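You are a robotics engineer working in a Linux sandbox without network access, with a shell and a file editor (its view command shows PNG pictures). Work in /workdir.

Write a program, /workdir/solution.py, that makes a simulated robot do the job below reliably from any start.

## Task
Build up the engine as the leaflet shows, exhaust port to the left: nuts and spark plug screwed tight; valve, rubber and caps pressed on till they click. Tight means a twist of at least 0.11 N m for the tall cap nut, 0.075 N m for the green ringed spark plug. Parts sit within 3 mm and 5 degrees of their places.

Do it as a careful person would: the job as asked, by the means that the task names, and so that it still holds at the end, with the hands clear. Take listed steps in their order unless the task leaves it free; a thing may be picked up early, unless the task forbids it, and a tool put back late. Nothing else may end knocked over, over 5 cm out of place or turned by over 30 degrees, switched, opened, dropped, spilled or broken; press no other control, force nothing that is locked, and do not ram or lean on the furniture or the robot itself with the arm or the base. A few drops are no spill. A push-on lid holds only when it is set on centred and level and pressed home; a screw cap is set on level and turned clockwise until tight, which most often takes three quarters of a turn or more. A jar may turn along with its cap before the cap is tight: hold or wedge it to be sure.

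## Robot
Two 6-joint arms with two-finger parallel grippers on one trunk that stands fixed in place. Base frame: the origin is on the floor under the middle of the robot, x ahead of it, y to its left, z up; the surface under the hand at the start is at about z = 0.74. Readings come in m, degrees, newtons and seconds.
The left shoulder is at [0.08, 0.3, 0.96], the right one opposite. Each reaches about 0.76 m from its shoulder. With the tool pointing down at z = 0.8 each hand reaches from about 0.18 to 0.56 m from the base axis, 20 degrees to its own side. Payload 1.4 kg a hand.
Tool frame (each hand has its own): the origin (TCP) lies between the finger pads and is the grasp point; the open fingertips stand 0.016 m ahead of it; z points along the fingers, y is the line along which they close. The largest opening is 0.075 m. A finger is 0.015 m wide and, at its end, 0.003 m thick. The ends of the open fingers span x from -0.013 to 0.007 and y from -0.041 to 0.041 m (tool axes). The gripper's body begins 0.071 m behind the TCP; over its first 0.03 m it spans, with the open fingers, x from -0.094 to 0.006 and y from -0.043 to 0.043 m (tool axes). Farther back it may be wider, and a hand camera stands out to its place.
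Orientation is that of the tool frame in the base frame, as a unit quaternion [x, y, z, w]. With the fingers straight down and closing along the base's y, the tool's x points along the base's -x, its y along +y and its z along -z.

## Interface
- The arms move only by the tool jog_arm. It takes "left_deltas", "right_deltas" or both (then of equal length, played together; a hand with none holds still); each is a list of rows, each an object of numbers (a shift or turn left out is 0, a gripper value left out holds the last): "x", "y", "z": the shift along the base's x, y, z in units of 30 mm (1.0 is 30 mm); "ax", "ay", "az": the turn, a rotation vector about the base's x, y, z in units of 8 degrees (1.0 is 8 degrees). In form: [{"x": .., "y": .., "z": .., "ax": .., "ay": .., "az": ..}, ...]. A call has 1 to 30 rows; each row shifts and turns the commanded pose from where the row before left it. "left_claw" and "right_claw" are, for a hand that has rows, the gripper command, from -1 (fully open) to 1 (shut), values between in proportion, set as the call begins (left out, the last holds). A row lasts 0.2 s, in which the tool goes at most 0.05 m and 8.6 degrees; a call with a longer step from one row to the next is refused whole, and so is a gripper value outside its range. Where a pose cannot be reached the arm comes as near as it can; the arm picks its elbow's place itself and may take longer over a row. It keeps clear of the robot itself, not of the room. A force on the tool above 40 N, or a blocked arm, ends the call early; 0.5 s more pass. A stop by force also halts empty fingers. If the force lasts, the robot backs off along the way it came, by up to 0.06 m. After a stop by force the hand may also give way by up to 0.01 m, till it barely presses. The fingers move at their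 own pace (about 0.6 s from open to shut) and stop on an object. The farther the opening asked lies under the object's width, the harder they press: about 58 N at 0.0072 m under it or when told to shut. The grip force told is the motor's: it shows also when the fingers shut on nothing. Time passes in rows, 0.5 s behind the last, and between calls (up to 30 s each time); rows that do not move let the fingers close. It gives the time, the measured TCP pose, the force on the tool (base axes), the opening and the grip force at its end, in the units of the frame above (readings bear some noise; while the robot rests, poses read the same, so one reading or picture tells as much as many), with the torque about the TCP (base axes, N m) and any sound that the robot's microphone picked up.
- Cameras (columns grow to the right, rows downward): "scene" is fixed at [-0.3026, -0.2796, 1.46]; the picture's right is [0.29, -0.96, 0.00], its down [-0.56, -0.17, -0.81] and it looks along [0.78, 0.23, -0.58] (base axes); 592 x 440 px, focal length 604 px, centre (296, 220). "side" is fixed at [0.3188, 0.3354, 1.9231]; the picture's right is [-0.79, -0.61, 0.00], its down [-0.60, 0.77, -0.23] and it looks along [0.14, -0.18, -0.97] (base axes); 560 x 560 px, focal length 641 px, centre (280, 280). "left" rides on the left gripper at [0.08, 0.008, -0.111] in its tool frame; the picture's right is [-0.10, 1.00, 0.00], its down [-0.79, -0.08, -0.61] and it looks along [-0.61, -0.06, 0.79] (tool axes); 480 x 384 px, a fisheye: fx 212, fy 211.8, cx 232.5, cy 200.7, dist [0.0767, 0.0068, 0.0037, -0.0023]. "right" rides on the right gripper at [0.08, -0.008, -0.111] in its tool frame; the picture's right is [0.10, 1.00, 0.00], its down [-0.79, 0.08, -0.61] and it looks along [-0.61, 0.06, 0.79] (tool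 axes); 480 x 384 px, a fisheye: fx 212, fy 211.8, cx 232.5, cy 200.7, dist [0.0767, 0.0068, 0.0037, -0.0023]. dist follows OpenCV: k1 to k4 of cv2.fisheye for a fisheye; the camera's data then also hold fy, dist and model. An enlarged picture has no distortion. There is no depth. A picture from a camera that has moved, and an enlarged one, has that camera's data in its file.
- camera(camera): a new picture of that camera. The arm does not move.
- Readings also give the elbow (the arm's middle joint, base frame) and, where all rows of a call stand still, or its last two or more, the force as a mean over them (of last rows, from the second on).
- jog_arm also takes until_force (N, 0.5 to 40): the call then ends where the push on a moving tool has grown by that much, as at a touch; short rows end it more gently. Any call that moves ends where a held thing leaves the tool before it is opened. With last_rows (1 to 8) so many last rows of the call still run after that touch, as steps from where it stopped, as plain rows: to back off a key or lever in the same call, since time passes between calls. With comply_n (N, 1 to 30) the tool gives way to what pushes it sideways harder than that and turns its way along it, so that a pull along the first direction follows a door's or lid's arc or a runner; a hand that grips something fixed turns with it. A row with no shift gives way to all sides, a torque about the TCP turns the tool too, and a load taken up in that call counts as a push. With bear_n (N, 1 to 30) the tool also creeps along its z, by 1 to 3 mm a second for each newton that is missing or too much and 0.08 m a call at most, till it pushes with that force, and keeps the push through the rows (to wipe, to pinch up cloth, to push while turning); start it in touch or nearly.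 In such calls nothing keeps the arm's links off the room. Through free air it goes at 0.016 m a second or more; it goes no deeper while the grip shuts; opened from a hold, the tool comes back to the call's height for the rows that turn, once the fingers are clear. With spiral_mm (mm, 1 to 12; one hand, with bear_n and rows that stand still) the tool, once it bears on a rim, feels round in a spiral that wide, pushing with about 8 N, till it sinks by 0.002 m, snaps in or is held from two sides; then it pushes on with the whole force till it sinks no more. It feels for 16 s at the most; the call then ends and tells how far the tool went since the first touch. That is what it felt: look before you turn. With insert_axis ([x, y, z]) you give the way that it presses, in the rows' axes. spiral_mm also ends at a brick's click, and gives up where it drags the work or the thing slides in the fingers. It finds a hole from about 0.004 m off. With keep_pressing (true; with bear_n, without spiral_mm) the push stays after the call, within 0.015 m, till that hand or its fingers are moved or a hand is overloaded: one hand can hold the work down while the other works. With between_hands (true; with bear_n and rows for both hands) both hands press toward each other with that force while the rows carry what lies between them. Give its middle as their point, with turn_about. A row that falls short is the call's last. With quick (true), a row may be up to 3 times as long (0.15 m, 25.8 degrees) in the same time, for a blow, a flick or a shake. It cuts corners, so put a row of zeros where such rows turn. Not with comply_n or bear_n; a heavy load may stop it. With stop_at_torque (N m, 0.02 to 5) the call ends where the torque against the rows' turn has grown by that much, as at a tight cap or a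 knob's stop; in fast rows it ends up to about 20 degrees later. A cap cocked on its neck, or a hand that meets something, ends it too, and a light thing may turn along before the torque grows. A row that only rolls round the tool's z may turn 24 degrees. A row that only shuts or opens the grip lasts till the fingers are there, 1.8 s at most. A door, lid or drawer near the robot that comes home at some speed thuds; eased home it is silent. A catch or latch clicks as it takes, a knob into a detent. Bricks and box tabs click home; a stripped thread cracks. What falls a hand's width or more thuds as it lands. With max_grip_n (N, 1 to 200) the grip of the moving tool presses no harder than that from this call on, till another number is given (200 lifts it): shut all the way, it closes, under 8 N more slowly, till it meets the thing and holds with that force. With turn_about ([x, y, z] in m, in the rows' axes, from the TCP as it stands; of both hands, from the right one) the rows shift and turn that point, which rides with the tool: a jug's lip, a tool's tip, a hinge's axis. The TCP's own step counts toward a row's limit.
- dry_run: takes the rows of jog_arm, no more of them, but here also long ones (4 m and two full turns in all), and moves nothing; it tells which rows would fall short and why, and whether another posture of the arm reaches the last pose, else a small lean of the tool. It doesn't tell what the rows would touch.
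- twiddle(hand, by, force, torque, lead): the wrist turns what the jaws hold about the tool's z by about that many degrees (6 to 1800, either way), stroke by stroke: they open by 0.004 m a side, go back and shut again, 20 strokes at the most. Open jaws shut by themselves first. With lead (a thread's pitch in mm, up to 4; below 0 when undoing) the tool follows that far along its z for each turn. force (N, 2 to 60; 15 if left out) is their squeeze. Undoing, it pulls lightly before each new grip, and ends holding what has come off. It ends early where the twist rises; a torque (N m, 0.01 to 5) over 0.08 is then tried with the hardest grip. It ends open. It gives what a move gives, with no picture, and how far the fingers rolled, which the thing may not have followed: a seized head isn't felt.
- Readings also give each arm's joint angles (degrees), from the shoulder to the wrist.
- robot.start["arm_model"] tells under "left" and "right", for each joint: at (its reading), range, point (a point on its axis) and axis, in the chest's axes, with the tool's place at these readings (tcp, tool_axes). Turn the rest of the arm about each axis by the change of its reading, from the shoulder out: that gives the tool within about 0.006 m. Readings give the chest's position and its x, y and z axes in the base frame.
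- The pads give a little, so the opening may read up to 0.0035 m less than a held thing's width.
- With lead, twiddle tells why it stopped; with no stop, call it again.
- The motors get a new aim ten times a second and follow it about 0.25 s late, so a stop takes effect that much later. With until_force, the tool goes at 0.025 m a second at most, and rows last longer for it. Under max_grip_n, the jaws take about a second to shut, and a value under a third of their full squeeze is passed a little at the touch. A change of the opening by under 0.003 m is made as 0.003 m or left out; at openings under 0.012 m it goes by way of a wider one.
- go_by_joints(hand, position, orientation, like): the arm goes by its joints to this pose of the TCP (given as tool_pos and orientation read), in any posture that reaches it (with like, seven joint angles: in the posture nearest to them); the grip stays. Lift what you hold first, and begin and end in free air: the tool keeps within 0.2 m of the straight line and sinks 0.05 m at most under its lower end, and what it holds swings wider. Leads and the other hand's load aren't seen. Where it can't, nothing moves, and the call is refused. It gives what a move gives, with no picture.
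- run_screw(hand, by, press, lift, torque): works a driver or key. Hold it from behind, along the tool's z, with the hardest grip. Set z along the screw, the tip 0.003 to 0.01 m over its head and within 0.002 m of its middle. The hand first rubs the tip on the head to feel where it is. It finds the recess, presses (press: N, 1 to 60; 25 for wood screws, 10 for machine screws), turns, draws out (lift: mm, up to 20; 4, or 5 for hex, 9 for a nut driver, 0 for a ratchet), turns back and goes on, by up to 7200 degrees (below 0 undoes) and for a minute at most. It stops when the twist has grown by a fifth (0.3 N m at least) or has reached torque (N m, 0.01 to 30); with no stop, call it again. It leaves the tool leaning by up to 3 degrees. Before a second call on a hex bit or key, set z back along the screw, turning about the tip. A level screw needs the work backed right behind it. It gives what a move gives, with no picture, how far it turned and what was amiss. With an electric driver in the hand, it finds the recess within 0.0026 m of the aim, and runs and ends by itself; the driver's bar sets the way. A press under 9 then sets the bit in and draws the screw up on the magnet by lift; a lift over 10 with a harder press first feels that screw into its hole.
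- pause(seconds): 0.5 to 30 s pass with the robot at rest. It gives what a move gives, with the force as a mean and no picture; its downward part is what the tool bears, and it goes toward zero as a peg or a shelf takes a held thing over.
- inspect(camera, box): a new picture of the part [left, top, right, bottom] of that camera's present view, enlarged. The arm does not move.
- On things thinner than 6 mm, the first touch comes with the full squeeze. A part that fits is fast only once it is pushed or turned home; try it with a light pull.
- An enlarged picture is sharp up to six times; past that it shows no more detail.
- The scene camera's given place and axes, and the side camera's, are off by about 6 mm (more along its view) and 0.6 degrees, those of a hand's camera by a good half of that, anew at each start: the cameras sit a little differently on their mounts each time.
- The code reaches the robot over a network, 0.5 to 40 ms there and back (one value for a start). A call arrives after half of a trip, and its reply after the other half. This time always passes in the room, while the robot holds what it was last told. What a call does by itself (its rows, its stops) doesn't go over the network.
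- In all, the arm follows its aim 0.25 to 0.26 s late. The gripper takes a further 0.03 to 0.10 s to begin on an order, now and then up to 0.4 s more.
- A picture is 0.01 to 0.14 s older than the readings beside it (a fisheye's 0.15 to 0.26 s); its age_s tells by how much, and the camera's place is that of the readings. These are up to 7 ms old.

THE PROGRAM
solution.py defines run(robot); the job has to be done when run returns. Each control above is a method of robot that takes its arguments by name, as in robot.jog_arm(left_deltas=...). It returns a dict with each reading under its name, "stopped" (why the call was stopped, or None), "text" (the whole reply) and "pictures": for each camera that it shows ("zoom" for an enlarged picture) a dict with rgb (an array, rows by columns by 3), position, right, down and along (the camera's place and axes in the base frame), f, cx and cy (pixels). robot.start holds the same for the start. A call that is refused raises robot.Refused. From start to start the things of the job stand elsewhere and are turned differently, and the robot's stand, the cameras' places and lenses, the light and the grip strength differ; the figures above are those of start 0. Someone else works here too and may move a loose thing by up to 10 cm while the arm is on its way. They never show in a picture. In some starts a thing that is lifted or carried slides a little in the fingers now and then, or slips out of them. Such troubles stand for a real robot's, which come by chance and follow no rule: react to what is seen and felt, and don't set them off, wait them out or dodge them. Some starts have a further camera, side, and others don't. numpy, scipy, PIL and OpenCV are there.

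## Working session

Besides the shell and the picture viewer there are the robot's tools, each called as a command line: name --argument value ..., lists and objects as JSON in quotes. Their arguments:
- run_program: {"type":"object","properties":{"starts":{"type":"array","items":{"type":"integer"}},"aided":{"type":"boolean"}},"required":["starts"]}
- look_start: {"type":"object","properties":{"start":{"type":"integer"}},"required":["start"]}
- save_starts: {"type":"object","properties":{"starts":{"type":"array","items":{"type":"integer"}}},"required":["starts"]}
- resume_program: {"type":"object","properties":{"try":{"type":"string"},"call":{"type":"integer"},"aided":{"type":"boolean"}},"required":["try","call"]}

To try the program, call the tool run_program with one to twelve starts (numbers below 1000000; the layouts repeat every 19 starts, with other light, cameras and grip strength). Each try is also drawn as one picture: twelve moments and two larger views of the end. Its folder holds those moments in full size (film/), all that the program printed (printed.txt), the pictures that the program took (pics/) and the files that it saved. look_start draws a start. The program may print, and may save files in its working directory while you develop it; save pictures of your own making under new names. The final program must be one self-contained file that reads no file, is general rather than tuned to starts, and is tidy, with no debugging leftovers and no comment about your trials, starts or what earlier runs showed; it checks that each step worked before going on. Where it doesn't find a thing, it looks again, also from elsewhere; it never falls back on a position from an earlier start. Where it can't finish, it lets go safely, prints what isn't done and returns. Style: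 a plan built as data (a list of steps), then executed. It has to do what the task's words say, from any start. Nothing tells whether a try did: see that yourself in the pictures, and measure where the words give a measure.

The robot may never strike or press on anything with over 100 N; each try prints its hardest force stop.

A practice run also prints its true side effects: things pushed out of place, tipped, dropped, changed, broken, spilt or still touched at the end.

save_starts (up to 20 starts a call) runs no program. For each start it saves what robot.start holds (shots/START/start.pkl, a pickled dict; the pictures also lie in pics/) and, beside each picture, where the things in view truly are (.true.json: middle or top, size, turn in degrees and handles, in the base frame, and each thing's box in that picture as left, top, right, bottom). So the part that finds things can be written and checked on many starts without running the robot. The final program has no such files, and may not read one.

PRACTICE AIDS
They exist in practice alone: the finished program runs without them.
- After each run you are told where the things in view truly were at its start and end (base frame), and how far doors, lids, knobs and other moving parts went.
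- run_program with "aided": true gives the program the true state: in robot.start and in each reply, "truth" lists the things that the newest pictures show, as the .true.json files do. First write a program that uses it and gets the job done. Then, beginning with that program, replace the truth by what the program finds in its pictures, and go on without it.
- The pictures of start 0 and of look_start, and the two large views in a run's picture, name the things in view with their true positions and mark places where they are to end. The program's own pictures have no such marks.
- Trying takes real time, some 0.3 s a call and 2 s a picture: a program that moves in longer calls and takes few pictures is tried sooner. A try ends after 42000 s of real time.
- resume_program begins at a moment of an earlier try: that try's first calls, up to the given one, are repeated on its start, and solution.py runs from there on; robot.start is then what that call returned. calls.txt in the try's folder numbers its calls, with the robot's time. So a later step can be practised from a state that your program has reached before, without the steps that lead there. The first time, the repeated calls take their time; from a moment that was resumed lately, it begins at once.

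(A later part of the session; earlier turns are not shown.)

```bash
cd /workdir; cat src/h_skills.py
```

```text
# ---------------------------------------------------------------- handling parts

class Hands(Survey):
    """Taking parts up and putting them down."""

    def examine(self, arm, part, slack=0.012, doubt=0.005, twists=(0, -6, 6, -12, 12)):
        """Find a resting part again in a close picture. Gives its match, or None if other things hide it."""
        view, start = arm.picture(part.centre(), part.shape.radius + slack), part.T.copy()
        motions = [about(part.centre(), rot(Z * a * DEG)) for a in twists]
        whole, shown, sure = (len(visible(view, part, covers, 999)[0])
                              for covers in ([], self.covers(arm), self.covers(arm) + [self.room.trunk]))
        if shown < 0.25 * whole + 10:
            return None
        match = refind(view, part, self.covers(arm), part.spun(motions), slack, np.array([doubt, doubt, 0.0015]),
                       (1.5 * DEG, 1.5 * DEG, 8 * DEG), np.eye(3))[0]
        trace('examine', part.name, match, G6(start, part.T))
        show(view, [part], 'examine')
        if match < 0.6:
            part.T = start
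        return match if match >= 0.6 or sure > 0.7 * shown else None

    def examine_load(self, arm):
        """Find how the part sits in the fingers. Tells whether it was made out."""
        part, axes = arm.load, arm.hand.T[:3, :3]
        arm.check_load()
        start, tips, best = part.T.copy(), apply(arm.hand.T, [0, 0, 0.01]), (0.5, part.T.copy())
        for slack, most, handicap in ((0.006, 12, 0), (0.016, 30, 0.06)):
            view = arm.picture(part.centre(), part.shape.radius + slack + 0.002)
            motions = [about(tips, rot(axes[:, 1] * a * DEG)) for a in sorted(range(-most, most + 1, 6), key=abs)]
            match, edges = refind(view, part, self.covers(arm), part.spun(motions), slack, np.array([0.25, 0.1, 0.25]) * slack,
                                  (2 * DEG, 5 * DEG, 3 * DEG), axes)
            trace('load', part.name, match, edges, G6(start, part.T), 'opening', arm.opening * 1000)
            show(view, [part], 'load')
            best = max(best, (match * min(edges / 30, 1) - handicap, part.T), key=lambda result: result[0])
            part.T = start
            if match > part.kind.plain:
                break
        part.T = best[1]
        if part.shape.radius > 0.04 and best[0] < part.kind.plain:
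            return hunt(view, part, self.covers(arm), tips, axes, best[0], part.kind.plain + 0.08) > 0.6
        return best[0] > 0.5

    def get_level(self, arm, point):
        """Learn from a wide picture of the big things round a point how high the hand is."""
        view = arm.picture(point, 0.16)
        bodies = [body for body in self.things(BLOCK, BOARD, RACK) if norm(body.centre() - point) < 0.2]
        free = [arm.hand.doubt(0.002, 0.005)] + [body.doubt((0.003, 0.003, 1e-5), (1e-5, 1e-5, 0.02)) for body in bodies]
        fit([(view, body) for body in bodies + [self.engine]], free, self.covers(arm), reach=6 * MM)
        trace('level', G6(arm.hand.prior, arm.hand.T))
        arm.learn()

    def get_round(self, arm, T):
        """Lower the open fingers round a part to a pose. If one of them lands on it, they go up and aim anew."""
        way = exit_way(T)
        arm.glide(shifted(T, MM * way), step=0.005)
        short = gap(T, arm.hand.T)[:3] @ way
        if short > 8 * MM:
            trace('landed', G6(T, arm.hand.T))
            arm.glide(shifted(T, (short + 6 * MM) * way), step=0.005)
            arm.settle(shifted(T, (short + 5 * MM) * way))
            arm.glide(shifted(T, MM * way), step=0.005)

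    def grasp(self, move, part, force):
        """Shut the fingers on a part, with a look at it from several heights on the way down."""
        arm, start, way = move.arm, part.T, exit_way(part.T @ move.grasp)

        def tool(height):
            return shifted(part.spun_to(start) @ move.grasp, height * way)

        arm.other.park()
        arm.jaws(move.opening)
        heights = [0.08, HOVER, 0.014]
        path, room = arm.postures(np.array([tool(height) for height in np.linspace(0.08, HOVER, 4)]))
        if room.min() < 2 * DEG or arm.free(path) < 7 * MM:
            del heights[0]
        arm.travel(arm.postures(tool(heights[0]))[0], rest=3)
        self.get_level(arm, part.centre())
        seen = False
        for height in heights:
            if height < heights[0]:
                arm.glide(tool(height), step=0.007, rest=3, free=True)
            match = self.examine(arm, part, *((0.004, 0.001) if seen else (0.012, 0.002)))
            if match is not None and match < 0.6 and seen:
                match = self.examine(arm, part, 0.012, 0.002)
            if match is not None and match < (0.42 if seen else 0.6) and height <= HOVER:
                raise Trouble(f"the {part.name} is not where it was")
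            seen |= match is not None and match >= 0.6
        self.get_round(arm, tool(0))
        thin = part.shape.high[2] < 3 * MM
        arm.settle(tool(-0.5 * MM * thin), tries=9)
        if thin and gap(tool(0), arm.hand.T)[2] > 0.4 * MM:
            arm.sink(arm.hand.T[:3, 3], gap(tool(0), arm.hand.T)[2] + 0.6 * MM)
        arm.jaws(0, force, rows=7)
        trace('grip', arm.opening * 1000, 'of', move.width * 1000, arm.reply[arm.side + '_grasp_force'], G6(tool(0), arm.hand.T))
        if not 0.55 * move.width < arm.opening < move.width + (9 if move.drag else 4) * MM:
            arm.jaws(move.opening, rows=4)
            arm.lift(HOVER * way)
            raise Trouble(f"the fingers have missed the {part.name}")
        return (inv(arm.hand.T) @ tool(0))[1, 3] * Y

    def take(self, move, part):
        """Pick a part up. Tells whether it was made out in the fingers."""
        arm, way = move.arm, exit_way(part.T @ move.grasp)
        centring = self.grasp(move, part, part.kind.grip)
        part.T, part.parent = shifted(move.skew @ inv(arm.hand.T) @ part.T, -centring), arm.hand
        arm.load, arm.gripped = part, arm.opening
        arm.lift(HOVER * way, rest=3)
        arm.retreat()
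        return self.examine_load(arm)

    def drag(self, move, part):
        """Slide a part over the bench to where it can be picked up."""
        arm = move.arm
        self.grasp(move, part, 20)
        self.examine(arm, part, 0.02, twists=range(-36, 37, 6))
        motions = way_nearer(arm, part)
        poses, pull = motions @ arm.hand.T, unit(apply(motions[-1], part.centre()) - part.centre())
        path = arm.divided([arm.q, *arm.postures(poses)[0]], 0.008, 3 * DEG)[1:]
        trace('drag', pull, G6(part.T, motions[-1] @ part.T), len(path))
        arm.follow(path, push=np.outer(np.linspace(1, 0.5, len(path)), arm.leaning(0.7 * part.kind.weight * pull, poses[0, :3, 3])))
        trace('dragged', arm.opening * 1000, G6(poses[-1], arm.hand.T))
        if arm.opening > 0.5 * move.width:
            part.T = motions[-1] @ part.T
        arm.play([arm.q] * 2)
        arm.jaws(move.opening, rows=4)
        arm.lift(HOVER * exit_way(arm.hand.T), step=0.006)
        arm.retreat()

    def rake(self, part, arm, T, shift, force):
        """Set the fingertips on a part, in a pose of the hand, and draw it along by a shift while they push down."""
        centre = part.centre()
        trace('rake', arm.side, shift * 1000, angle(T[:3, 2], -Z) / DEG)
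        arm.other.park()
        arm.jaws(0, 20, rows=3)
        arm.travel(arm.postures(shifted(T, HOVER * Z))[0], rest=3)
        self.get_level(arm, centre)
        if (self.examine(arm, part, doubt=0.002) or 1) < 0.42:
            raise Trouble(f"the {part.name} is not where it was")
        T = shifted(T, part.centre() - centre + 4 * MM * Z)
        arm.glide(T, step=0.007, free=True)
        if part.kind is not HEAD:
            arm.settle(T)
        trace('rake at', G6(T, arm.hand.T))
        arm.sink(T[:3, 3], gap(T, arm.hand.T)[2] + 6 * MM)
        trace('rake down', G6(T, arm.hand.T))
        shares = np.r_[np.linspace(0, 1, max(round(norm(shift) / 0.008), 10)), 1, 1, 1]
        path = arm.postures(np.array([shifted(arm.hand.T, shift * share) for share in shares]))[0]
        lead = arm.leaning(0.7 * part.kind.weight * unit(shift) - force * Z, T[:3, 3])
        arm.follow(path, rest=1, push=np.outer(np.r_[np.ones(len(path) - 1), 0.3], lead))
        trace('raked', G6(shifted(T, shift), arm.hand.T))
        arm.play([arm.q])
        arm.lift(HOVER * Z)
        arm.retreat()
        part.T = shifted(part.T, 0.7 * shift)

    def release(self, arm, rise=HOVER, margin=3 * MM):
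        arm.load.hand_over(None)
        arm.load = None
        arm.play([arm.q] * 2)
        arm.jaws(min(arm.opening + 2 * margin + 1.5 * MM, MOST_OPEN), rows=4)
        arm.lift(rise * exit_way(arm.hand.T), step=0.006, rest=3)

    def put_down(self, arm, planned=None):
        """Set the load on the bench: as planned, if the hold allows it."""
        part = arm.load
        for _ in range(3):
            spin = None if planned is None else Station(arm, part, planned, taking=False).best()
            T, hold = way_down(arm) if spin is None else planned @ spin, part.T
            arm.travel(arm.postures(shifted(T, 0.025 * Z) @ inv(hold))[0], rest=3)
            self.examine_load(arm)
            T = T @ inv(part.spun_to(hold)) @ part.T
            if norm(between(hold, part.spun_to(hold)) * SPAN) < 4 * MM:
                break
        self.get_level(arm, T[:3, 3])
        arm.glide(shifted(T, 4 * MM * Z) @ inv(part.T), step=0.007, rest=0)
        arm.glide(shifted(T, -4 * MM * Z) @ inv(part.T), step=0.002)
        trace('put down', spin is not None, G6(T, part.world()))
        self.release(arm, margin=5 * MM)
        part.T = pose((*part.T[:2, 3], T[2, 3]), T[:3, :3])
        part.T = part.rested(self.room)

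    def recover(self, keep=None):
        """Bring both hands into the open, and empty but for a part that may be kept."""
        for arm in self.arms:
            if arm.load is not None:
                arm.play([arm.q] * 3)
            elif norm(gap(arm.modelled(), arm.hand.T)[:3]) > 8 * MM:
                arm.forget()
            if arm.has_lost():
                arm.load.hand_over(None)
                arm.load = None
            if arm.load is None and arm.reply[arm.side + "_grasp_force"] > 4:
                arm.jaws(min(arm.opening + 0.008, MOST_OPEN), rows=4)
            arm.retreat()
        for arm in self.arms:
            if arm.load not in (None, keep):
                arm.other.park()
                self.put_down(arm)


# ---------------------------------------------------------------- fitting parts

class Fitter(Hands):
    """Work at the engine."""

    def __init__(self, robot):
        super().__init__(robot)
        self.tips, self.watched, self.strokes = None, False, []

    def marks(self, point):
        """The things on the engine by which a camera finds its place near a point."""
        self.tips = self.tips or Body("tips", stud_tips_shape(), np.eye(4), self.engine)
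        return [self.engine, self.tips] + [body for body in self.room.bodies if getattr(body, "fitted", False)
                                           and norm(body.centre() - point) < 0.07 + 1.5 * body.shape.radius]

    def wide_view(self, arm, point):
        """A picture of a point and of much of the engine."""
        view = arm.picture((point + self.place(30, 0, 70)) / 2, 0.11)
        view.covers += self.covers(arm)
        return view

    def lock_on(self, view, marks):
        """Fit a hand's pose to the marks in its picture, from further first guesses if need be. Gives the match."""
        arm, pairs, results = view.arm, [(view, body) for body in marks], []
        told = arm.hand.T

        def first_guesses():
            yield told
            yield arm.modelled()
            for body in sorted(marks, key=lambda body: -len(visible(view, body, [], 999)[0]))[:2]:
                arm.hand.T = arm.modelled()
                shrink = max(2, round(0.0007 / view.pixel_size(body.centre())))
                for _, _, glance in guesses(view, body, [], [np.eye(4)], 20, shrink):
                    yield inv(glance) @ arm.modelled()

        for guess in first_guesses():
            arm.hand.T = guess
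            arm.hand.doubt(0.003, 0.01)
            fit(pairs, [arm.hand], reach=6 * MM)
            match = overall(fit(pairs, [arm.hand], reach=1.5 * MM))
            results.append((match - 0.03 * bool(results) - 4 * norm(gap(told, arm.hand.T)[:3]), match, arm.hand.T))
            if match > 0.78:
                break
        _, match, arm.hand.T = max(results, key=lambda result: result[0])
        trace('lock', arm.side, np.array([r[1] for r in results]), G6(told, arm.hand.T))
        if match < 0.5:
            arm.hand.T = told
        return match

    def orient(self, arm, point):
        """Learn from a wide picture of the engine where the hand is. Gives the match."""
        match = self.lock_on(self.wide_view(arm, point), self.marks(point))
        arm.learn()
        return match

    def watch(self, arm, mouth, path):
        """Bring the other arm's camera to where it sees a mouth from the side. Tells whether it got there."""
        part, point = arm.load, mouth[:3, 3]
        hand = Frame(shifted(mouth, 3 * MM * Z) @ inv(part.T))
        bodies = [Body(body.name, body.shape, body.T, hand) for body in arm.cover()]
        bodies += [body for body in self.room.bodies if body is not part]
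        ahead = unit(point - apply(hand.T, arm.mount[:3, 3]))
        held = Body(part.name, part.shape, part.T, hand)

        def want(eyes):
            return 6 * (unit(point - eyes) @ ahead) ** 2

        def sees(share, eye):
            points = apply(held.world(), part.shape.outline(apply(inv(held.world()), eye))[0])
            points = points[thinned(len(points), 200)]
            points = points[unhidden(eye, points, [held], held)]
            rim = point + level(polygon(4 * MM, 6), 1.5 * MM)
            return unhidden(eye, points, bodies).mean() > share and unhidden(eye, rim, bodies).mean() > 0.8

        for share in (0.55, 0.3):
            if arm.other.face(point, (0.19, 0.3), (10, 42), want, functools.partial(sees, share), path):
                arm.other.play([arm.other.q])
                return True
        return False

    def close_ups(self, arm, point, radius):
        """Pictures of a point from the hand that holds the load, and from the one that watches."""
        views = [one.picture(point, radius) for one in [arm, arm.other][:1 + self.watched]]
        for view in views:
            view.covers += self.covers(view.arm)
        return views

    def triangulate(self, arm):
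        """Find with both cameras how the load sits, from many first guesses of its tilt and its distance."""
        part, start, axes, results = arm.load, arm.load.world(), arm.hand.T[:3, :3], []
        own, other = self.close_ups(arm, part.centre(), part.shape.radius + 0.012)
        sight = unit(part.centre() - own.eye())
        tilts = range(-32, 33, 8) if part.shape.radius < 0.025 else (0,)
< truncated lines 296-302 >
...art], reach=MM)
            results.append((np.mean([m if edges > 20 else 0.5 for m, edges in matches]) - 0.015 * bool(results), part.world()))
        match, T = max(results, key=lambda result: result[0])
        part.place(T if match > 0.6 else start)
        trace('triangulate', np.array([m for m, _ in results]), G6(start, part.world()))
        for view in (own, other): show(view, [part], 'triangulate')

    def make_out(self, arm, point):
        """Find the hands' poses and that of the load from scratch."""
        self.orient(arm, point)
        self.watched = self.watched and self.orient(arm.other, point) > 0.55
        self.examine_load(arm)
        if self.watched:
            self.triangulate(arm)

    def line_up(self, arm, point):
        """Find how the load stands to the engine, from a wide picture and close ones. Gives the load's match."""
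        part, marks = arm.load, self.marks(point)
        arm.check_load()
        wide = self.wide_view(arm, point)
        views = self.close_ups(arm, (point + part.centre()) / 2, max(0.04, part.shape.radius + 0.005))
        self.lock_on(wide, marks)
        loose = 1.0 if len(visible(views[0], part, [], 99)[0]) > 30 else 0.15
        free = [arm.hand.doubt(0.002, 0.007), arm.other.hand.doubt(0.0005, 0.001),
                part.doubt(loose * np.array([2, 0.6, 2]) * MM, loose * np.array([1, 3, 2]) * DEG, arm.hand.T[:3, :3])]
        free += [body.doubt((0.3 * MM, 0.3 * MM, 1e-5), (1e-4, 1e-4, 0.3 * DEG)) for body in marks[2:]]
        scene = [(view, body) for view in views + [wide] for body in marks]
        fit(scene, free, reach=1.5 * MM)
        fit([(view, part) for view in views], [part], reach=3 * MM)
        results = fit([(view, part) for view in views] + scene, free, reach=MM)
        trace('line up', np.array(results[:len(views)]).T.ravel(), 'marks', np.array([overall(results[len(views) + k * len(marks):][:len(marks)]) for k in range(len(views) + 1)]), G6(arm.hand.prior, arm.hand.T)[:3], G6(arm.other.hand.prior, arm.other.hand.T)[:3], 'part', G6(part.prior, part.T))
        for view in views: show(view, [part] + marks, 'line up', view.covers)
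        arm.learn()
        arm.other.hand.T = arm.other.hand.prior
        for body in marks[2:]:
            body.T = blend(body.prior, body.T, 0.3 * (overall(results[len(views):]) > 0.75))
        return min([match for match, edges in results[:len(views)] if edges > 20], default=0.0)

    def follow_load(self, arm, point):
        """Keep track of how the load stands to the engine. Tells whether it was made out."""
        if self.line_up(arm, point) > 0.6:
            return True
        self.make_out(arm, point)
        return self.line_up(arm, point) > 0.45

    def align(self, arm, mouth, play, rounds=12):
        """Bring the load in line with a pose some millimetres under it. Gives its height over that pose."""
        part, blind = arm.load, 0
        lever = float(np.clip(part.shape.radius, 0.018, 0.04))
        for count in range(rounds + 1):
            blind += not self.follow_load(arm, mouth()[:3, 3])
            if blind > 2:
                raise Trouble(f"the {part.name} cannot be made out over its seat")
            way, error = arm.sinking(part.world()[:3, 3]), gap(part.world(), part.over(mouth()))
            height = -error[2]
            shoulder = arm.linkage.jacobian(arm.q, part.world()[:3, 3])[:, 1]
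            error -= shoulder * error[2] / shoulder[2]
            trace('off', error[:2] * 1000, 'height', height * 1000, error[3:] / DEG)
            if not 2.5 * MM < height < 10 * MM:
                error[:3] += way * (height - 6 * MM) / -way[2]
            error[3:5] *= max(0, 1 - 1.7 * DEG / max(norm(error[3:5]), 1e-9))
            weights = np.diag([1, 1, 1, lever, lever, lever if part.kind.order else 0])
            weights[:3, :3] -= 0.7 * np.outer(way, way)
            if count == rounds or norm(weights @ error) < play * (1 + count / 16):
                return height
            if norm(weights @ error) > 5 * MM:
                self.bring_to(arm, mouth(), 7 * MM)
            else:
                arm.nudge_by(error, part.world()[:3, 3], weights)

    def bring_to(self, arm, T, height, **options):
        arm.glide(shifted(arm.load.over(T), height * Z) @ inv(arm.load.T), step=0.005, **options)

    def depth_in(self, arm, mouth):
        """How deep the load is in an opening; below zero if it is not in line with it, or not to be made out."""
        if not self.follow_load(arm, mouth()[:3, 3]):
            return -1.0
        error = gap(arm.load.over(mouth()), arm.load.world())
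        way = arm.sinking(arm.load.world()[:3, 3])
        trace('lowered', error * np.repeat([1000, 1 / DEG], 3))
        astray = min(norm(error[:2]), norm(error[:2] - way[:2] * error[2] / way[2]))
        return max(-error[2], 0) if astray < (4 if arm.load.kind.weight else 2.5) * MM else -astray

    def insert(self, arm, mouth, step, guided):
        """Bring the load over a pose at which it enters an opening, and lower it into that.

        A guided load is on the studs already, and cannot be far off."""
        part = arm.load
        for count in range(4):
            arm.anchor()
            if count or not guided:
                self.make_out(arm, mouth()[:3, 3])
            self.bring_to(arm, mouth(), 7.5 * MM, free=not guided)
            height = self.align(arm, mouth, step.play * MM * (1 + 0.5 * guided), 3 if guided else 12)
            arm.sink(part.world()[:3, 3], height + step.depth * MM)
            depth = self.depth_in(arm, mouth)
            if 0 <= depth < step.enough * MM:
                arm.shake(part.world()[:3, 3], 1.3 * MM, 0, step.push)
                depth = self.depth_in(arm, mouth)
            if depth >= step.enough * MM:
                return
            self.bring_to(arm, mouth(), 12 * MM)
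        raise Trouble(f"the {part.name} does not go on")

    def look_from(self, arm, part, eyes):
        """Take an arm's camera to where it sees a part on the engine, away from these earlier places."""
        covers = [body for body in self.room.bodies if body is not part]
        points = apply(part.world(), part.shape.edges[thinned(len(part.shape.edges), 60), :3])

        def want(places):
            return sum(5 * np.exp(-np.sum((places - eye) ** 2, 1) / 0.12 ** 2) for eye in eyes)

        arm.other.park()
        return arm.face(part.centre(), (0.17 + part.shape.radius, 0.3 + part.shape.radius), (25, 75), want,
                        lambda eye: unhidden(eye, points, covers).mean() > 0.3)

    def locate(self, arm, part, poses):
        """Find which of these poses, roughly, a part on the engine has. Tells whether it has one."""
        point, eyes = apply(poses[0], part.shape.middle), []
        for count in range(4):
            part.place(poses[0])
            if count and not self.look_from(arm, part, eyes):
                arm = arm.other
                continue
            eyes.append(apply(arm.hand.T, arm.mount[:3, 3]))
            if self.orient(arm, point) < 0.55:
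                continue
            view, results = arm.picture(point, part.shape.radius + 0.015), []
            for T in poses:
                part.place(T)
                fit([(view, part)], [part.doubt(2 * MM, 4 * DEG)], self.covers(arm), reach=3 * MM)
                match, edges = fit([(view, part)], [part], self.covers(arm), MM)[0]
                results.append((match * min(edges / 25, 1), part.world()))
            match, T = max(results, key=lambda result: result[0])
            part.place(T if match > 0.62 else poses[0])
            trace('locate', part.name, np.array([m for m, _ in results]), G6(poses[0], T))
            show(view, [part], 'locate', self.covers(arm))
            if match > 0.62:
                return True
        return False

    def touch(self, part, spot, opening, dislike=lambda poses: 0):
        """Set the fingertips of one hand on a spot of a part, given in the part's frame. Gives the arm."""
        point = apply(part.world(), spot)
        poses = fingertips(point + MM * Z)
        rise = max(HOVER, self.place(0, 0, STUD_TOP + 10)[2] - point[2]) if opening == STRADDLE else HOVER
        arm, T = best_touch(self.arms, poses, steepness(poses) + dislike(poses), opening, [part], rise)
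        if arm is None:
            raise Trouble(f"no hand reaches the {part.name}")
        arm.other.park()
        arm.jaws(opening, 20, rows=3)
        arm.travel(arm.postures(shifted(T, rise * Z))[0], rest=3)
        self.orient(arm, point)
        arm.glide(shifted(T, 5 * MM * Z), step=0.008, free=True)
        self.orient(arm, point)
        arm.settle(shifted(T, 4 * MM * Z))
        arm.sink(point, 7 * MM)
        return arm

    def stroke(self, part, seat, thread):
        """The arm and the hand poses of a long clockwise stroke on a seated part, unlike those that have been tried on it."""
        options = []
        for arm, lean in itertools.product(self.arms, range(24, 72, 6)):
            hold = pinch((0, 0, thread.height), Y, 0, thread.reach, [lean])[0][0]
            yaws = heading(seat[:3, 3] - arm.linkage.foot) - np.arange(-16, 17) * STRIDE
            poses = poses_of(seat[:3, 3], turns(2, yaws)) @ hold
            q, room = arm.linkage.readings(poses)
            room = np.minimum(room, arm.linkage.readings(poses_of(poses[:, :3, 3] + (thread.rise + 8) * MM * Z, poses[:, :3, :3]))[1])
            gaps = np.array([arm.clearance(one[None], thread.opening, [part]) if r > 0 else -1 for one, r in zip(q, room)])
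            costs = 3 * np.exp(-np.maximum(room, 0) / (7 * DEG)) + np.exp(-np.maximum(gaps, -MM) / (1.5 * MM))
            costs += sum(likeness(poses, T) for user, T in self.strokes if user is arm)
            costs[(room < 3 * DEG) | (gaps < -MM)] = np.inf
            for steps in (16, 12, 8):
                windows = np.lib.stride_tricks.sliding_window_view(costs, steps + 1).max(1)
                first = int(windows.argmin())
                if windows[first] < np.inf:
                    options.append((16 / steps + lean / 90 + windows[first], arm, poses[first:first + steps + 1]))
        if not options:
            raise Trouble(f"no hand can turn the {part.name}")
        return min(options, key=lambda option: option[0])[1:]

    def gauge(self, arm, part, seat, height):
        """How high a part on its thread stands over its seat; the expected height if it is not to be made out."""
        before, start = arm.hand.T, shifted(part.over(seat), height * Z)
        self.orient(arm, seat[:3, 3])
        part.place(start)
        view = arm.picture(part.centre(), part.shape.radius + 0.01)
        match = refind(view, part, self.covers(arm), part.spun([np.eye(4)]), 0.004, np.array([0.0005, 0.0005, 0.003]),
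                       (2 * DEG, 2 * DEG, 10 * DEG), np.eye(3))[0]
        show(view, [part], 'gauge')
        trace('gauge', match, gap(seat, part.world())[:3] * 1000, 'tilt', angle(part.world()[:3, 2], Z) / DEG, 'phase', heading(part.world()[:3, 0]) / DEG % 60)
        if match < 0.6:
            part.place(start)
        if match < 0.6 and norm(gap(before, arm.hand.T)[:3]) > 4 * MM:
            arm.hand.T = before
            arm.learn()
        return gap(seat, part.world())[2]

    def turn_once(self, arm, poses, thread, force=None):
        """Make a stroke that pushes down with a force, or an idle one over the part. Gives the twist at two points.

        It begins and ends over the first pose: open fingers that turn beside the part would catch on it.
        It is cut short where the part, being tight, forces the fingers aside."""
        high = poses_of(poses[:, :3, 3] + thread.rise * MM * Z, poses[:, :3, :3])
        path, grip, twists = arm.postures(high)[0], {}, []
        arm.anchor()
        if force:
            for _ in range(3):
                arm.settle(high[0], 2.5 * MM, 3)
                arm.glide(poses[0], step=0.006, rest=1)
                trace('  down', G6(poses[0], arm.hand.T))
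                if norm(gap(poses[0], arm.hand.T)[:3]) < 6 * MM:
                    break
                arm.glide(high[0], step=0.006)
            arm.settle(poses[0], 3 * MM, 2)
            path, grip = arm.postures(poses)[0], dict(wait=6, **arm.claw(0, thread.grip))
        for begin, end, options in ((1, len(path) - 4, grip), (len(path) - 4, len(path), {})):
            arm.follow(path[begin:end], rest=1, push=arm.leaning(-(force or 0) * Z, poses[0, :3, 3]), **options)
            twists.append(arm.reply[arm.side + "_ft_torque"][2])
            astray = gap(*arm.linkage.true(np.array([path[end - 1], arm.q]))[2])
            trace('  twist', twists[-1], arm.opening * 1000, astray * np.repeat([1000, 1 / DEG], 3))
            if arm.opening < 0.008:
                raise Trouble("the fingers have missed it in a stroke")
            if force and norm(astray[:2]) > 4.5 * MM:
                break
        back = arm.postures(high[:end][::-1])[0]
        rising = np.linspace(path[end - 1], back[0], 4)[[1, 2, 3, 3]]
        arm.follow(np.vstack([rising, back]), wait=3, **arm.claw(thread.opening))
        return np.array([twists[0], twists[1] if len(twists) > 1 else np.nan])

    def screw(self, part, seat, thread):
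        """Turn a part that stands on its thread till it sinks no more and the fingers slip. Tells whether it is tight."""
        arm, poses = self.stroke(part, seat, thread)
        self.strokes.append((arm, poses[len(poses) // 2]))
        trace('stroke', arm.side, len(poses), angle(poses[0, :3, 2], -Z) / DEG)
        strokes, sinks = round(64 / (len(poses) - 1)), (len(poses) - 1) * STRIDE / (2 * math.pi) * thread.pitch
        height = gap(seat, part.world())[2]

        def stroke():
            return poses_of(poses[:, :3, 3] + height * Z, poses[:, :3, :3])

        arm.other.park()
        arm.jaws(thread.opening)
        arm.travel(arm.postures(shifted(stroke()[0], (thread.rise + 8) * MM * Z))[0], rest=3)
        height = before = self.gauge(arm, part, seat, height)
        arm.glide(shifted(stroke()[0], thread.rise * MM * Z), step=0.006)
        easy, slips, stalls = [self.turn_once(arm, stroke(), thread)], 0, 0
        for count in range(1, 10 * strokes):
            twists = self.turn_once(arm, stroke(), thread, min(2 + 2 * stalls, 6))
            slips = slips + 1 if np.nanmax(twists - np.nanmedian(easy, 0)) > thread.twist else 0
            if not slips:
                easy.append(twists)
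                height = max(height - sinks, min(height, 0))
            if count % strokes == 0 or slips == 3:
                height = self.gauge(arm, part, seat, height)
            if count % strokes == 0:
                stalls, before = (stalls + 1 if before - height < 0.35 * strokes * sinks else 0), height
            firm = slips + 1.5 * stalls
            if firm >= 2.5 and height < 1.3 * MM or firm >= 7:
                break
        arm.lift(0.012 * Z)
        return firm >= 2.5 and height < 2.5 * MM
```

```bash
cd /workdir; sed -n 1,300p src/g_parts.py
```

```text
# ---------------------------------------------------------------- the parts, and how they may be held

ANY_LEAN, ALL_ROUND, STEEP = range(-96, 102, 6), range(-176, 181, 8), range(-24, 66, 6)


def pinch(centre, across, width, reach, leans, cost=0.0):
    """Holds that close along a line through a part (mm), with the fingertips reaching so far past it.

    A lean is the tool's angle from the part's axis; above zero the hand's camera is on the low side."""
    holds = []
    for lean in leans:
        R = stance(heading(across) - math.pi / 2, lean * DEG)
        position = np.array(centre) - R @ [min(2.4 - 0.8 * reach, 0), 0, 16 - reach]
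        holds.append((pose(position * MM, R), width * MM, cost))
    return holds


def round_pinch(height, width, reach, cost=0.0, leans=ANY_LEAN):
    return pinch((0, 0, height), Y, width, reach, leans, cost)


def end_pinch(length, reach):
    """Holds on the two ends of a part that lies."""
    middle = Z * length / 2
    return [(about(middle * MM, rot(X * way * math.pi / 2)) @ T, width, cost)
            for T, width, cost in pinch(middle, Y, length, reach, [0], 0.3) for way in (1, -1)]


def blade_span(R, line, height):
    """Where a finger's two edges are along a level line, so high over its lowest corner, and that corner's z (mm)."""
    blade = np.array([(FINGER_EDGE, 0, -59), (FINGER_EDGE, 0, 16)] + [(x, 0, z) for z, x in FINGER[:, :2]]) @ R.T
    along, z = blade @ line, blade[:, 2]
    low = z.argmin()
    return [np.interp(z[low] + height, z[edge], along[edge]) for edge in (slice(low, None, -1), slice(low, None))], z[low]


def disc_pinch(width, depth, leans, cost):
    """Holds on the rim of a disc, with the fingers' lowest corner so deep under its lower face (mm)."""
    holds = []
    for lean in leans:
        R = stance(0.0, lean * DEG)
        ends, lowest = blade_span(R, X, depth + 1.25)
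        holds.append((pose(np.array([-np.mean(ends), 0, -depth - lowest]) * MM, R), width * MM, cost))
    return holds


def fin_pinch(x, end):
    """Holds on the end of one of the head's fins, which stands at this x and reaches to this y (mm)."""
    return [(shifted(turn(Z, math.pi / 2) @ T, np.array([x, overlap - end, 0]) * MM), width, cost)
            for overlap, height, cost in ((11, 13.5, 0), (7, 13.5, 0.8), (11, 17, 1))
            for T, width, _ in disc_pinch(3, -height, range(30, 66, 3), 0)]


def wall_pinch(bore, outside, top, depth, sides, leans, wedging=0.0):
    """Holds with one finger in a bore and one outside, their lowest corner so deep under the top (mm).

    The finger is a blade whose middle slants by 21 degrees; the further that is from upright, the more the bore's
    rim wedges it out."""
    holds = []
    for side, way, lean in itertools.product(sides, (1, -1), leans):
        out = compass(side * DEG)
        R = stance(heading(way * out) - math.pi / 2, lean * DEG)
        ends, lowest = blade_span(R, np.cross(out, Z), depth)
        inner = math.sqrt(bore ** 2 - ((ends[0] - ends[1]) / 2) ** 2)
        position = out * (inner + outside) / 2 - np.cross(out, Z) * np.mean(ends) + Z * (top - depth - lowest)
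        slant = abs(lean - 21)
        holds.append((pose(position * MM, R), (outside - inner) * MM, slant / 60 + wedging * max(slant - 12, 0) ** 2))
    return holds


def gasket_pinch(bore, outside):
    """Holds on the wall of a gasket: deep ones for the rack, and shallow ones in case it lies on the bare bench."""
    shallow = wall_pinch(bore, outside, 0.75, 0, [0], range(-12, 40, 6))
    return wall_pinch(bore, outside, 0.75, 5.5, [0], STEEP) + [(T, width, 12 + cost) for T, width, cost in shallow]


def tipped(shape, tilt, spin=0.0):
    """The pose of a shape that is spun, then tipped over by so many degrees, and set down on the origin."""
    R = rot(Y * tilt * DEG) @ rot(Z * spin * DEG)
    return pose([*-(R @ shape.middle)[:2], -(shape.corners @ R[2]).min()], R)


MARGINS = (7 * MM, 4.5 * MM, 3 * MM)


class Sort:
    """A sort of thing: its shape, how many turns about z leave it the same (0 if round), and its colours.

    It may lie in each of its rests (tilt and spin), or lean on something at one of its slants. With a lift,
    it may lie that much higher, on something that it hides. After each of its twin turns it looks much the same.
    If it lies in none of these ways, it is looked for at each of its tilts."""

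    def __init__(self, name, shape, order, hues, count=1, rests=((0, 0),), slants=(), lift=0.0, twins=(),
                 tilts=range(12, 181, 12)):
        self.name, self.shape, self.order, self.hues, self.count, self.lift = name, shape, order, hues, count, lift
        self.rests = [tipped(shape, *rest) for rest in rests]
        self.twins = [about(shape.middle * Z, rot(np.array(twin) * DEG)) for twin in twins]
        self.slants, self.tilts = [tipped(shape, tilt, 30) for tilt in slants], tilts

    def turned(self, rest, step):
        order = self.order if abs(rest[2, 2]) > 0.99 else 1
        return [turn(Z, yaw) @ rest for yaw in (np.arange(0, 2 * math.pi / order - 0.01, step) if order else [0.0])]


class Kind(Sort):
    """A sort of part. Its frame has z up as it sits in the engine, and the origin at its lower end.

    Its drags are holds that serve only to slide it over the bench. From its plain match on, a fit is beyond doubt."""

    def __init__(self, name, shape, order, hues, holds, grip, weight=0.0, drags=(), plain=0.72, **more):
        super().__init__(name, shape, order, hues, **more)
        self.grip, self.weight, self.plain = grip, weight, plain
        self.spins = poses_of(np.zeros(3), turns(2, np.arange(order or 24) * 2 * math.pi / (order or 24)))
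        self.ups = np.vstack([(rest @ self.spins)[:, 2, :3] for rest in self.rests])
        self.holds, self.widths, self.costs = (np.array(column) for column in zip(*holds, *drags))
        self.drags = np.arange(len(self.holds)) >= len(holds)
        balls = hand_balls(self.widths.min() + 2 * MARGINS[-1])
        ways = np.array([rot(X * a) @ (x, 0, z) for a in (-0.5, -0.1, 0.1, 0.5) for x, z in polygon(1.0, 72)])
        self.extremes = balls[np.unique((ways @ balls[:, :3].T + balls[:, 3]).argmax(1))]


GREY, YELLOW, WOOD = ["grey"], ["yellow", "wood"], ["wood"]
SLANTS, SLIGHT, UP_TO_LEVEL = (66, 78, 102, 114, 126), range(6, 31, 6), range(10, 91, 10)
QUARTERS, FLIP = [90 * Z, 180 * Z, 270 * Z], [180 * X]

BLOCK = Sort("block", block_shape(), 1, WOOD, twins=QUARTERS)
BOARD = Sort("board", board_shape(), 1, WOOD, twins=[180 * Z])
RACK = Sort("rack", rack_shape(), 2, WOOD)
LEAFLET = Sort("leaflet", leaflet_shape(), 1, GREY)

OIL_CAP = Kind("oil cap", oil_cap_shape(), 0, YELLOW,
               round_pinch(17, 26, 5, 0, ALL_ROUND) + round_pinch(14.5, 26, 3, 0.8, ALL_ROUND) + end_pinch(24.2, 3), 40,
               rests=[(0, 0), (180, 0), (90, 0), (62, 0)], twins=FLIP)
VALVE = Kind("valve", valve_shape(), 2, GREY,
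             pinch((0, 0, 30.5), Y, 48, 4, ANY_LEAN) + pinch((0, 0, 30.5), X, 44, 4, ANY_LEAN, 0.3)
             + [hold for a in range(0, 180, 15) for hold in pinch((0, 0, 41), compass(a * DEG), 26, 3, STEEP, 0.5)],
             40, rests=[(0, 0), (52.4, 0), (72.9, 90), (180, 0)], twins=[90 * Z])
RUBBER = Kind("rubber", rubber_shape(), 0, GREY, round_pinch(21, 36.7, 7) + round_pinch(15, 36.7, 3, 0.5, ALL_ROUND), 30,
              rests=[(0, 0), (180, 0), (90, 0)], twins=FLIP)
DOWEL = Kind("dowel", dowel_shape(), 0, GREY, round_pinch(10.5, 10, 4.5) + round_pinch(10, 10, 2, 0.6, ALL_ROUND)
             + end_pinch(16, 2), 40,
             count=2, rests=[(0, 0), (90, 0)], tilts=UP_TO_LEVEL)
BASE_GASKET = Kind("base gasket", gasket_shape(86, 26.6, 5.4, "green"), 4, ["green"],
                   gasket_pinch(26.6, 43), 20, plain=0.82, lift=0.014, tilts=SLIGHT)
BARREL = Kind("barrel", barrel_shape(True), 1, GREY,
              wall_pinch(21.2, 47, 74, 13.5, range(0, 360, 90), range(0, 61, 3), 0.04)
              + wall_pinch(21.2, 61.5, 74, 13.5, range(45, 360, 90), range(0, 61, 3), 0.04), 200, 6.3,
              twins=QUARTERS, tilts=SLIGHT)
HEAD_GASKET = Kind("head gasket", gasket_shape(80, 22, 4, "copper"), 4, ["copper"],
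                   gasket_pinch(22, 40), 20, plain=0.86, lift=0.014, tilts=SLIGHT)
HEAD = Kind("head", head_shape(), 2, GREY, pinch((0, 0, 27), X, 33.2, 9, STEEP), 200, 3.0, twins=[90 * Z], tilts=SLIGHT,
            drags=fin_pinch(0, 46) + fin_pinch(43, 40) + fin_pinch(-43, 40))
WASHER = Kind("washer", washer_shape(), 0, YELLOW, disc_pinch(16, 3.5, STEEP, 0) + disc_pinch(16, 1.5, STEEP, 0.4)
              + disc_pinch(16, -0.4, STEEP, 1.2), 40, count=4, tilts=UP_TO_LEVEL[:5])
NUT = Kind("nut", nut_shape(), 0, GREY, round_pinch(19, 15, 3) + round_pinch(13, 15, 2.5, 0.5, ALL_ROUND)
           + round_pinch(6, 15, 2.5, 0.8, ALL_ROUND) + end_pinch(26, 2), 40,
           count=4, rests=[(0, 0), (90, 30)], slants=SLANTS, twins=FLIP)
PLUG = Kind("plug", plug_shape(), 0, GREY, round_pinch(46, 12, 4) + round_pinch(56, 12, 3, 0.6, ALL_ROUND)
            + round_pinch(24.5, 23, 3, 0.6, ALL_ROUND), 200,
            rests=[(90, 30), (98, 30)], slants=(0, 20, 40, *SLANTS))
PLUG_CAP = Kind("plug cap", plug_cap_shape(), 0, ["scarlet", "red"], round_pinch(27, 21, 5) + round_pinch(18, 21, 3, 0.5, ALL_ROUND)
                + end_pinch(46, 3), 40,
                rests=[(0, 0), (90, 0)], slants=SLANTS, twins=FLIP)

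QUARTER_TURNS = poses_of(np.zeros(3), turns(2, np.arange(4) * math.pi / 2))
BARE_BARREL, PORT_HEIGHT = barrel_shape(False), 0.038
PORT_WALL = np.array([(-x, y, z) for x in range(51, 64, 3) for y, z in polygon(15, 30)]) * MM + PORT_HEIGHT * Z

# How a part is screwed: the fingers take it so high, reach so far past its axis and rise so far to clear it (mm),
# open so wide and grip so hard; it sinks by its pitch at each turn, and it is tight when they feel this much more
# twist than before.
Thread = collections.namedtuple("Thread", "height reach rise opening grip pitch twist")
THREADS = {NUT: Thread(22, 3.5, 16, 0.026, 22, 1.05 * MM, 0.11), PLUG: Thread(48, 4, 28, 0.028, 30, 1.05 * MM, 0.09)}
STRIDE = 7.5 * DEG
PRESS_OPENINGS = {VALVE: 0.019, RUBBER: 0.028}
STRADDLE = 0.016
ATTEMPTS = 8


class Part(Body):
    fuzz = 0.8

    def __init__(self, kind, T):
        super().__init__(kind.name, kind.shape, T)
        self.kind, self.fitted, self.shunned, self.sure = kind, False, 0.0, True

    def place(self, T):
        self.T = T.copy() if self.parent is None else inv(self.parent.world()) @ T

    def over(self, T):
        """A pose for it, but spun as it is now if it is round."""
        return T if self.kind.order else pose(T[:3, 3], swing(self.world()[:3, 2], T[:3, 2]) @ self.world()[:3, :3])

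    def spun_to(self, T):
        """Its pose in its parent's frame, but spun like another such pose if it is round."""
        return self.T if self.kind.order else pose(self.T[:3, 3], swing(T[:3, 2], self.T[:3, 2]) @ T[:3, :3])

    def spun(self, motions):
        """These motions, and for a six-sided part also those that spin it."""
        T = self.world()
        spins = (0, 15, 30, 45) if self.kind in (NUT, PLUG) else (0,)
        return [motion @ about(T[:3, 3], rot(T[:3, 2] * a * DEG)) for motion in motions for a in spins]

    def rested(self, room, within=14 * DEG):
        """Its pose, but set down flat on what is under it if it nearly is."""
        ups = self.kind.ups @ self.T[:3, :3].T
        up = ups[ups[:, 2].argmax()]
        T = room.dropped(self.shape, about(self.centre(), swing(up, Z)) @ self.T)
        return T if angle(up, Z) < within and abs(apply(T, self.shape.middle) - self.centre())[2] < 6 * MM else self.T

    def hand_over(self, parent):
        self.T = self.world() if parent is None else inv(parent.world()) @ self.world()
        self.parent = parent


# ---------------------------------------------------------------- planning a move

HOVER = 0.035
REGRASP_COST = 2.5
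SPAN = np.repeat([1, 0.04], 3)  # weights that make one length of a shift and a turn


def exit_way(T):
    """The most upward way in the plane of the fingers."""
    return unit(Z - T[..., 2:3, 1] * T[..., :3, 1])


def strain(q, room):
    """How awkward these postures are."""
    cost = 2 * np.exp(-np.maximum(room, 0) / (8 * DEG)) + 0.1 * (q[:, 5] / 1.5) ** 2 + 0.15 * (q[:, 4] - math.pi / 2) ** 2
    return np.where(room > 2 * DEG, cost, np.inf)


def likeness(poses, T):
    """How much each of these poses is turned like another, from 0 to 1."""
    return np.exp(-np.sum((poses[:, :3, :3] - T[:3, :3]) ** 2, (1, 2)) / 0.6)


def skews_by(yaws, rolls):
    return np.array([about(0.012 * Z, rot(np.array([a, 0, b]) * DEG)) for a in yaws for b in rolls])


STRAIGHT, ASKEW = skews_by([0], [0]), skews_by(range(-45, 46, 15), range(-30, 31, 15))


class Station:
    """The ways in which one arm can hold a part at one pose, and what each costs.

    With skews, the fingers may close askew, so that the part has to turn to them. If the arm has the part
    already, that hold is the only one."""

    def __init__(self, arm, part, T, rise=HOVER, taking=True, extra=None, skews=STRAIGHT, dragging=False):
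        self.arm, self.part, self.kind, self.T, self.rise, self.taking = arm, part, part.kind, T, rise, taking
        kind = part.kind
        self.holds, self.widths, self.leeway = kind.holds, kind.widths, 0.0
        costs = np.where(kind.drags == dragging, kind.costs + part.shunned, np.inf)
        if arm.load is part:
            self.holds, self.widths, costs, self.leeway = inv(part.T)[None], [arm.opening + MM], np.zeros(1), 1.0 * MM
        self.spins, self.skews = np.repeat(kind.spins, len(skews), 0), np.tile(skews, (len(kind.spins), 1, 1))
        self.askew = np.linalg.norm(rotvec(self.skews[:, :3, :3]), axis=1)
        self.costs, self.openings = np.full((2, len(self.holds), len(self.spins)), [[[np.inf]], [[0.0]]])
        for chunk in np.array_split(np.arange(len(self.holds)), self.costs.size // 10000 + 1):
            poses = self.tool(chunk[:, None], np.arange(len(self.spins)))
            low = (poses[..., 2, :3] @ kind.extremes[:, :3].T - kind.extremes[:, 3]).min(-1)
            low += poses[..., 2, 3] - TABLE + self.leeway
            able = (low > 0) & (np.abs(poses[..., 2, 1]) < 0.66) & (costs[chunk, None] < np.inf)
            poses, (holds, spins) = poses[able], np.nonzero(able)
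            q, room = arm.linkage.readings(poses)
            room = np.minimum(room, arm.linkage.readings(poses_of(poses[:, :3, 3] + rise * exit_way(poses), poses[:, :3, :3]))[1])
            self.costs[chunk[holds], spins] = (strain(q, room) + np.exp(-low[able] / (1.5 * MM)) + 6 * poses[:, 2, 1] ** 2
                                               + (0 if extra is None else extra(arm, poses)))
        self.costs += costs[:, None] / 2 + self.askew / (12 * DEG)

    def tool(self, hold, spin):
        """The hand's pose in a hold, with the part at one of its spins."""
        return self.T @ self.spins[spin] @ self.holds[hold] @ self.skews[spin]

    def screen(self):
        """Rule out at once the holds in which the hand is plainly inside something."""
        for hold, width in enumerate(self.widths):
            able = np.flatnonzero(np.isfinite(self.costs[hold]))
            balls = hand_balls(width + 2 * MARGINS[-1])
            balls = carried(self.tool(hold, able), np.vstack([balls[:-len(PALM_BALLS):5], balls[-len(PALM_BALLS):]]))
            self.costs[hold, able[self.arm.room.touching(balls, [self.part])]] = np.inf
        return self

    def check(self, hold, spin):
        """Add what the things round about cost."""
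        T, best, askew = self.tool(hold, spin), np.inf, self.askew[spin] > 0
        rise = self.rise * exit_way(T)
        path = self.arm.linkage.readings(np.array([shifted(T, k * rise) for k in (0, 0.3, 1)]))[0]
        shut = min(self.arm.room.clearance(carried(T, hand_balls(self.widths[hold])), [self.part], table=False),
                   self.arm.apart(path, self.arm.other.home) - 0.005)
        for margin in (11 * MM,) * int(askew) + MARGINS if self.taking else MARGINS[-1:]:
            opening = min(self.widths[hold] + 2 * margin, MOST_OPEN)
            balls = carried(T, hand_balls(opening))
            least = min(shut, self.arm.clearance(path, opening, [] if askew else [self.part], table=False)) + self.leeway
            if least > 0 and (balls[:, 2] - balls[:, 3]).min() + self.leeway > TABLE:
                cost = 2 * math.exp(-least / (2.5 * MM)) + self.taking * max(MARGINS[0] - margin, 0) * 120
                if cost < best:
```

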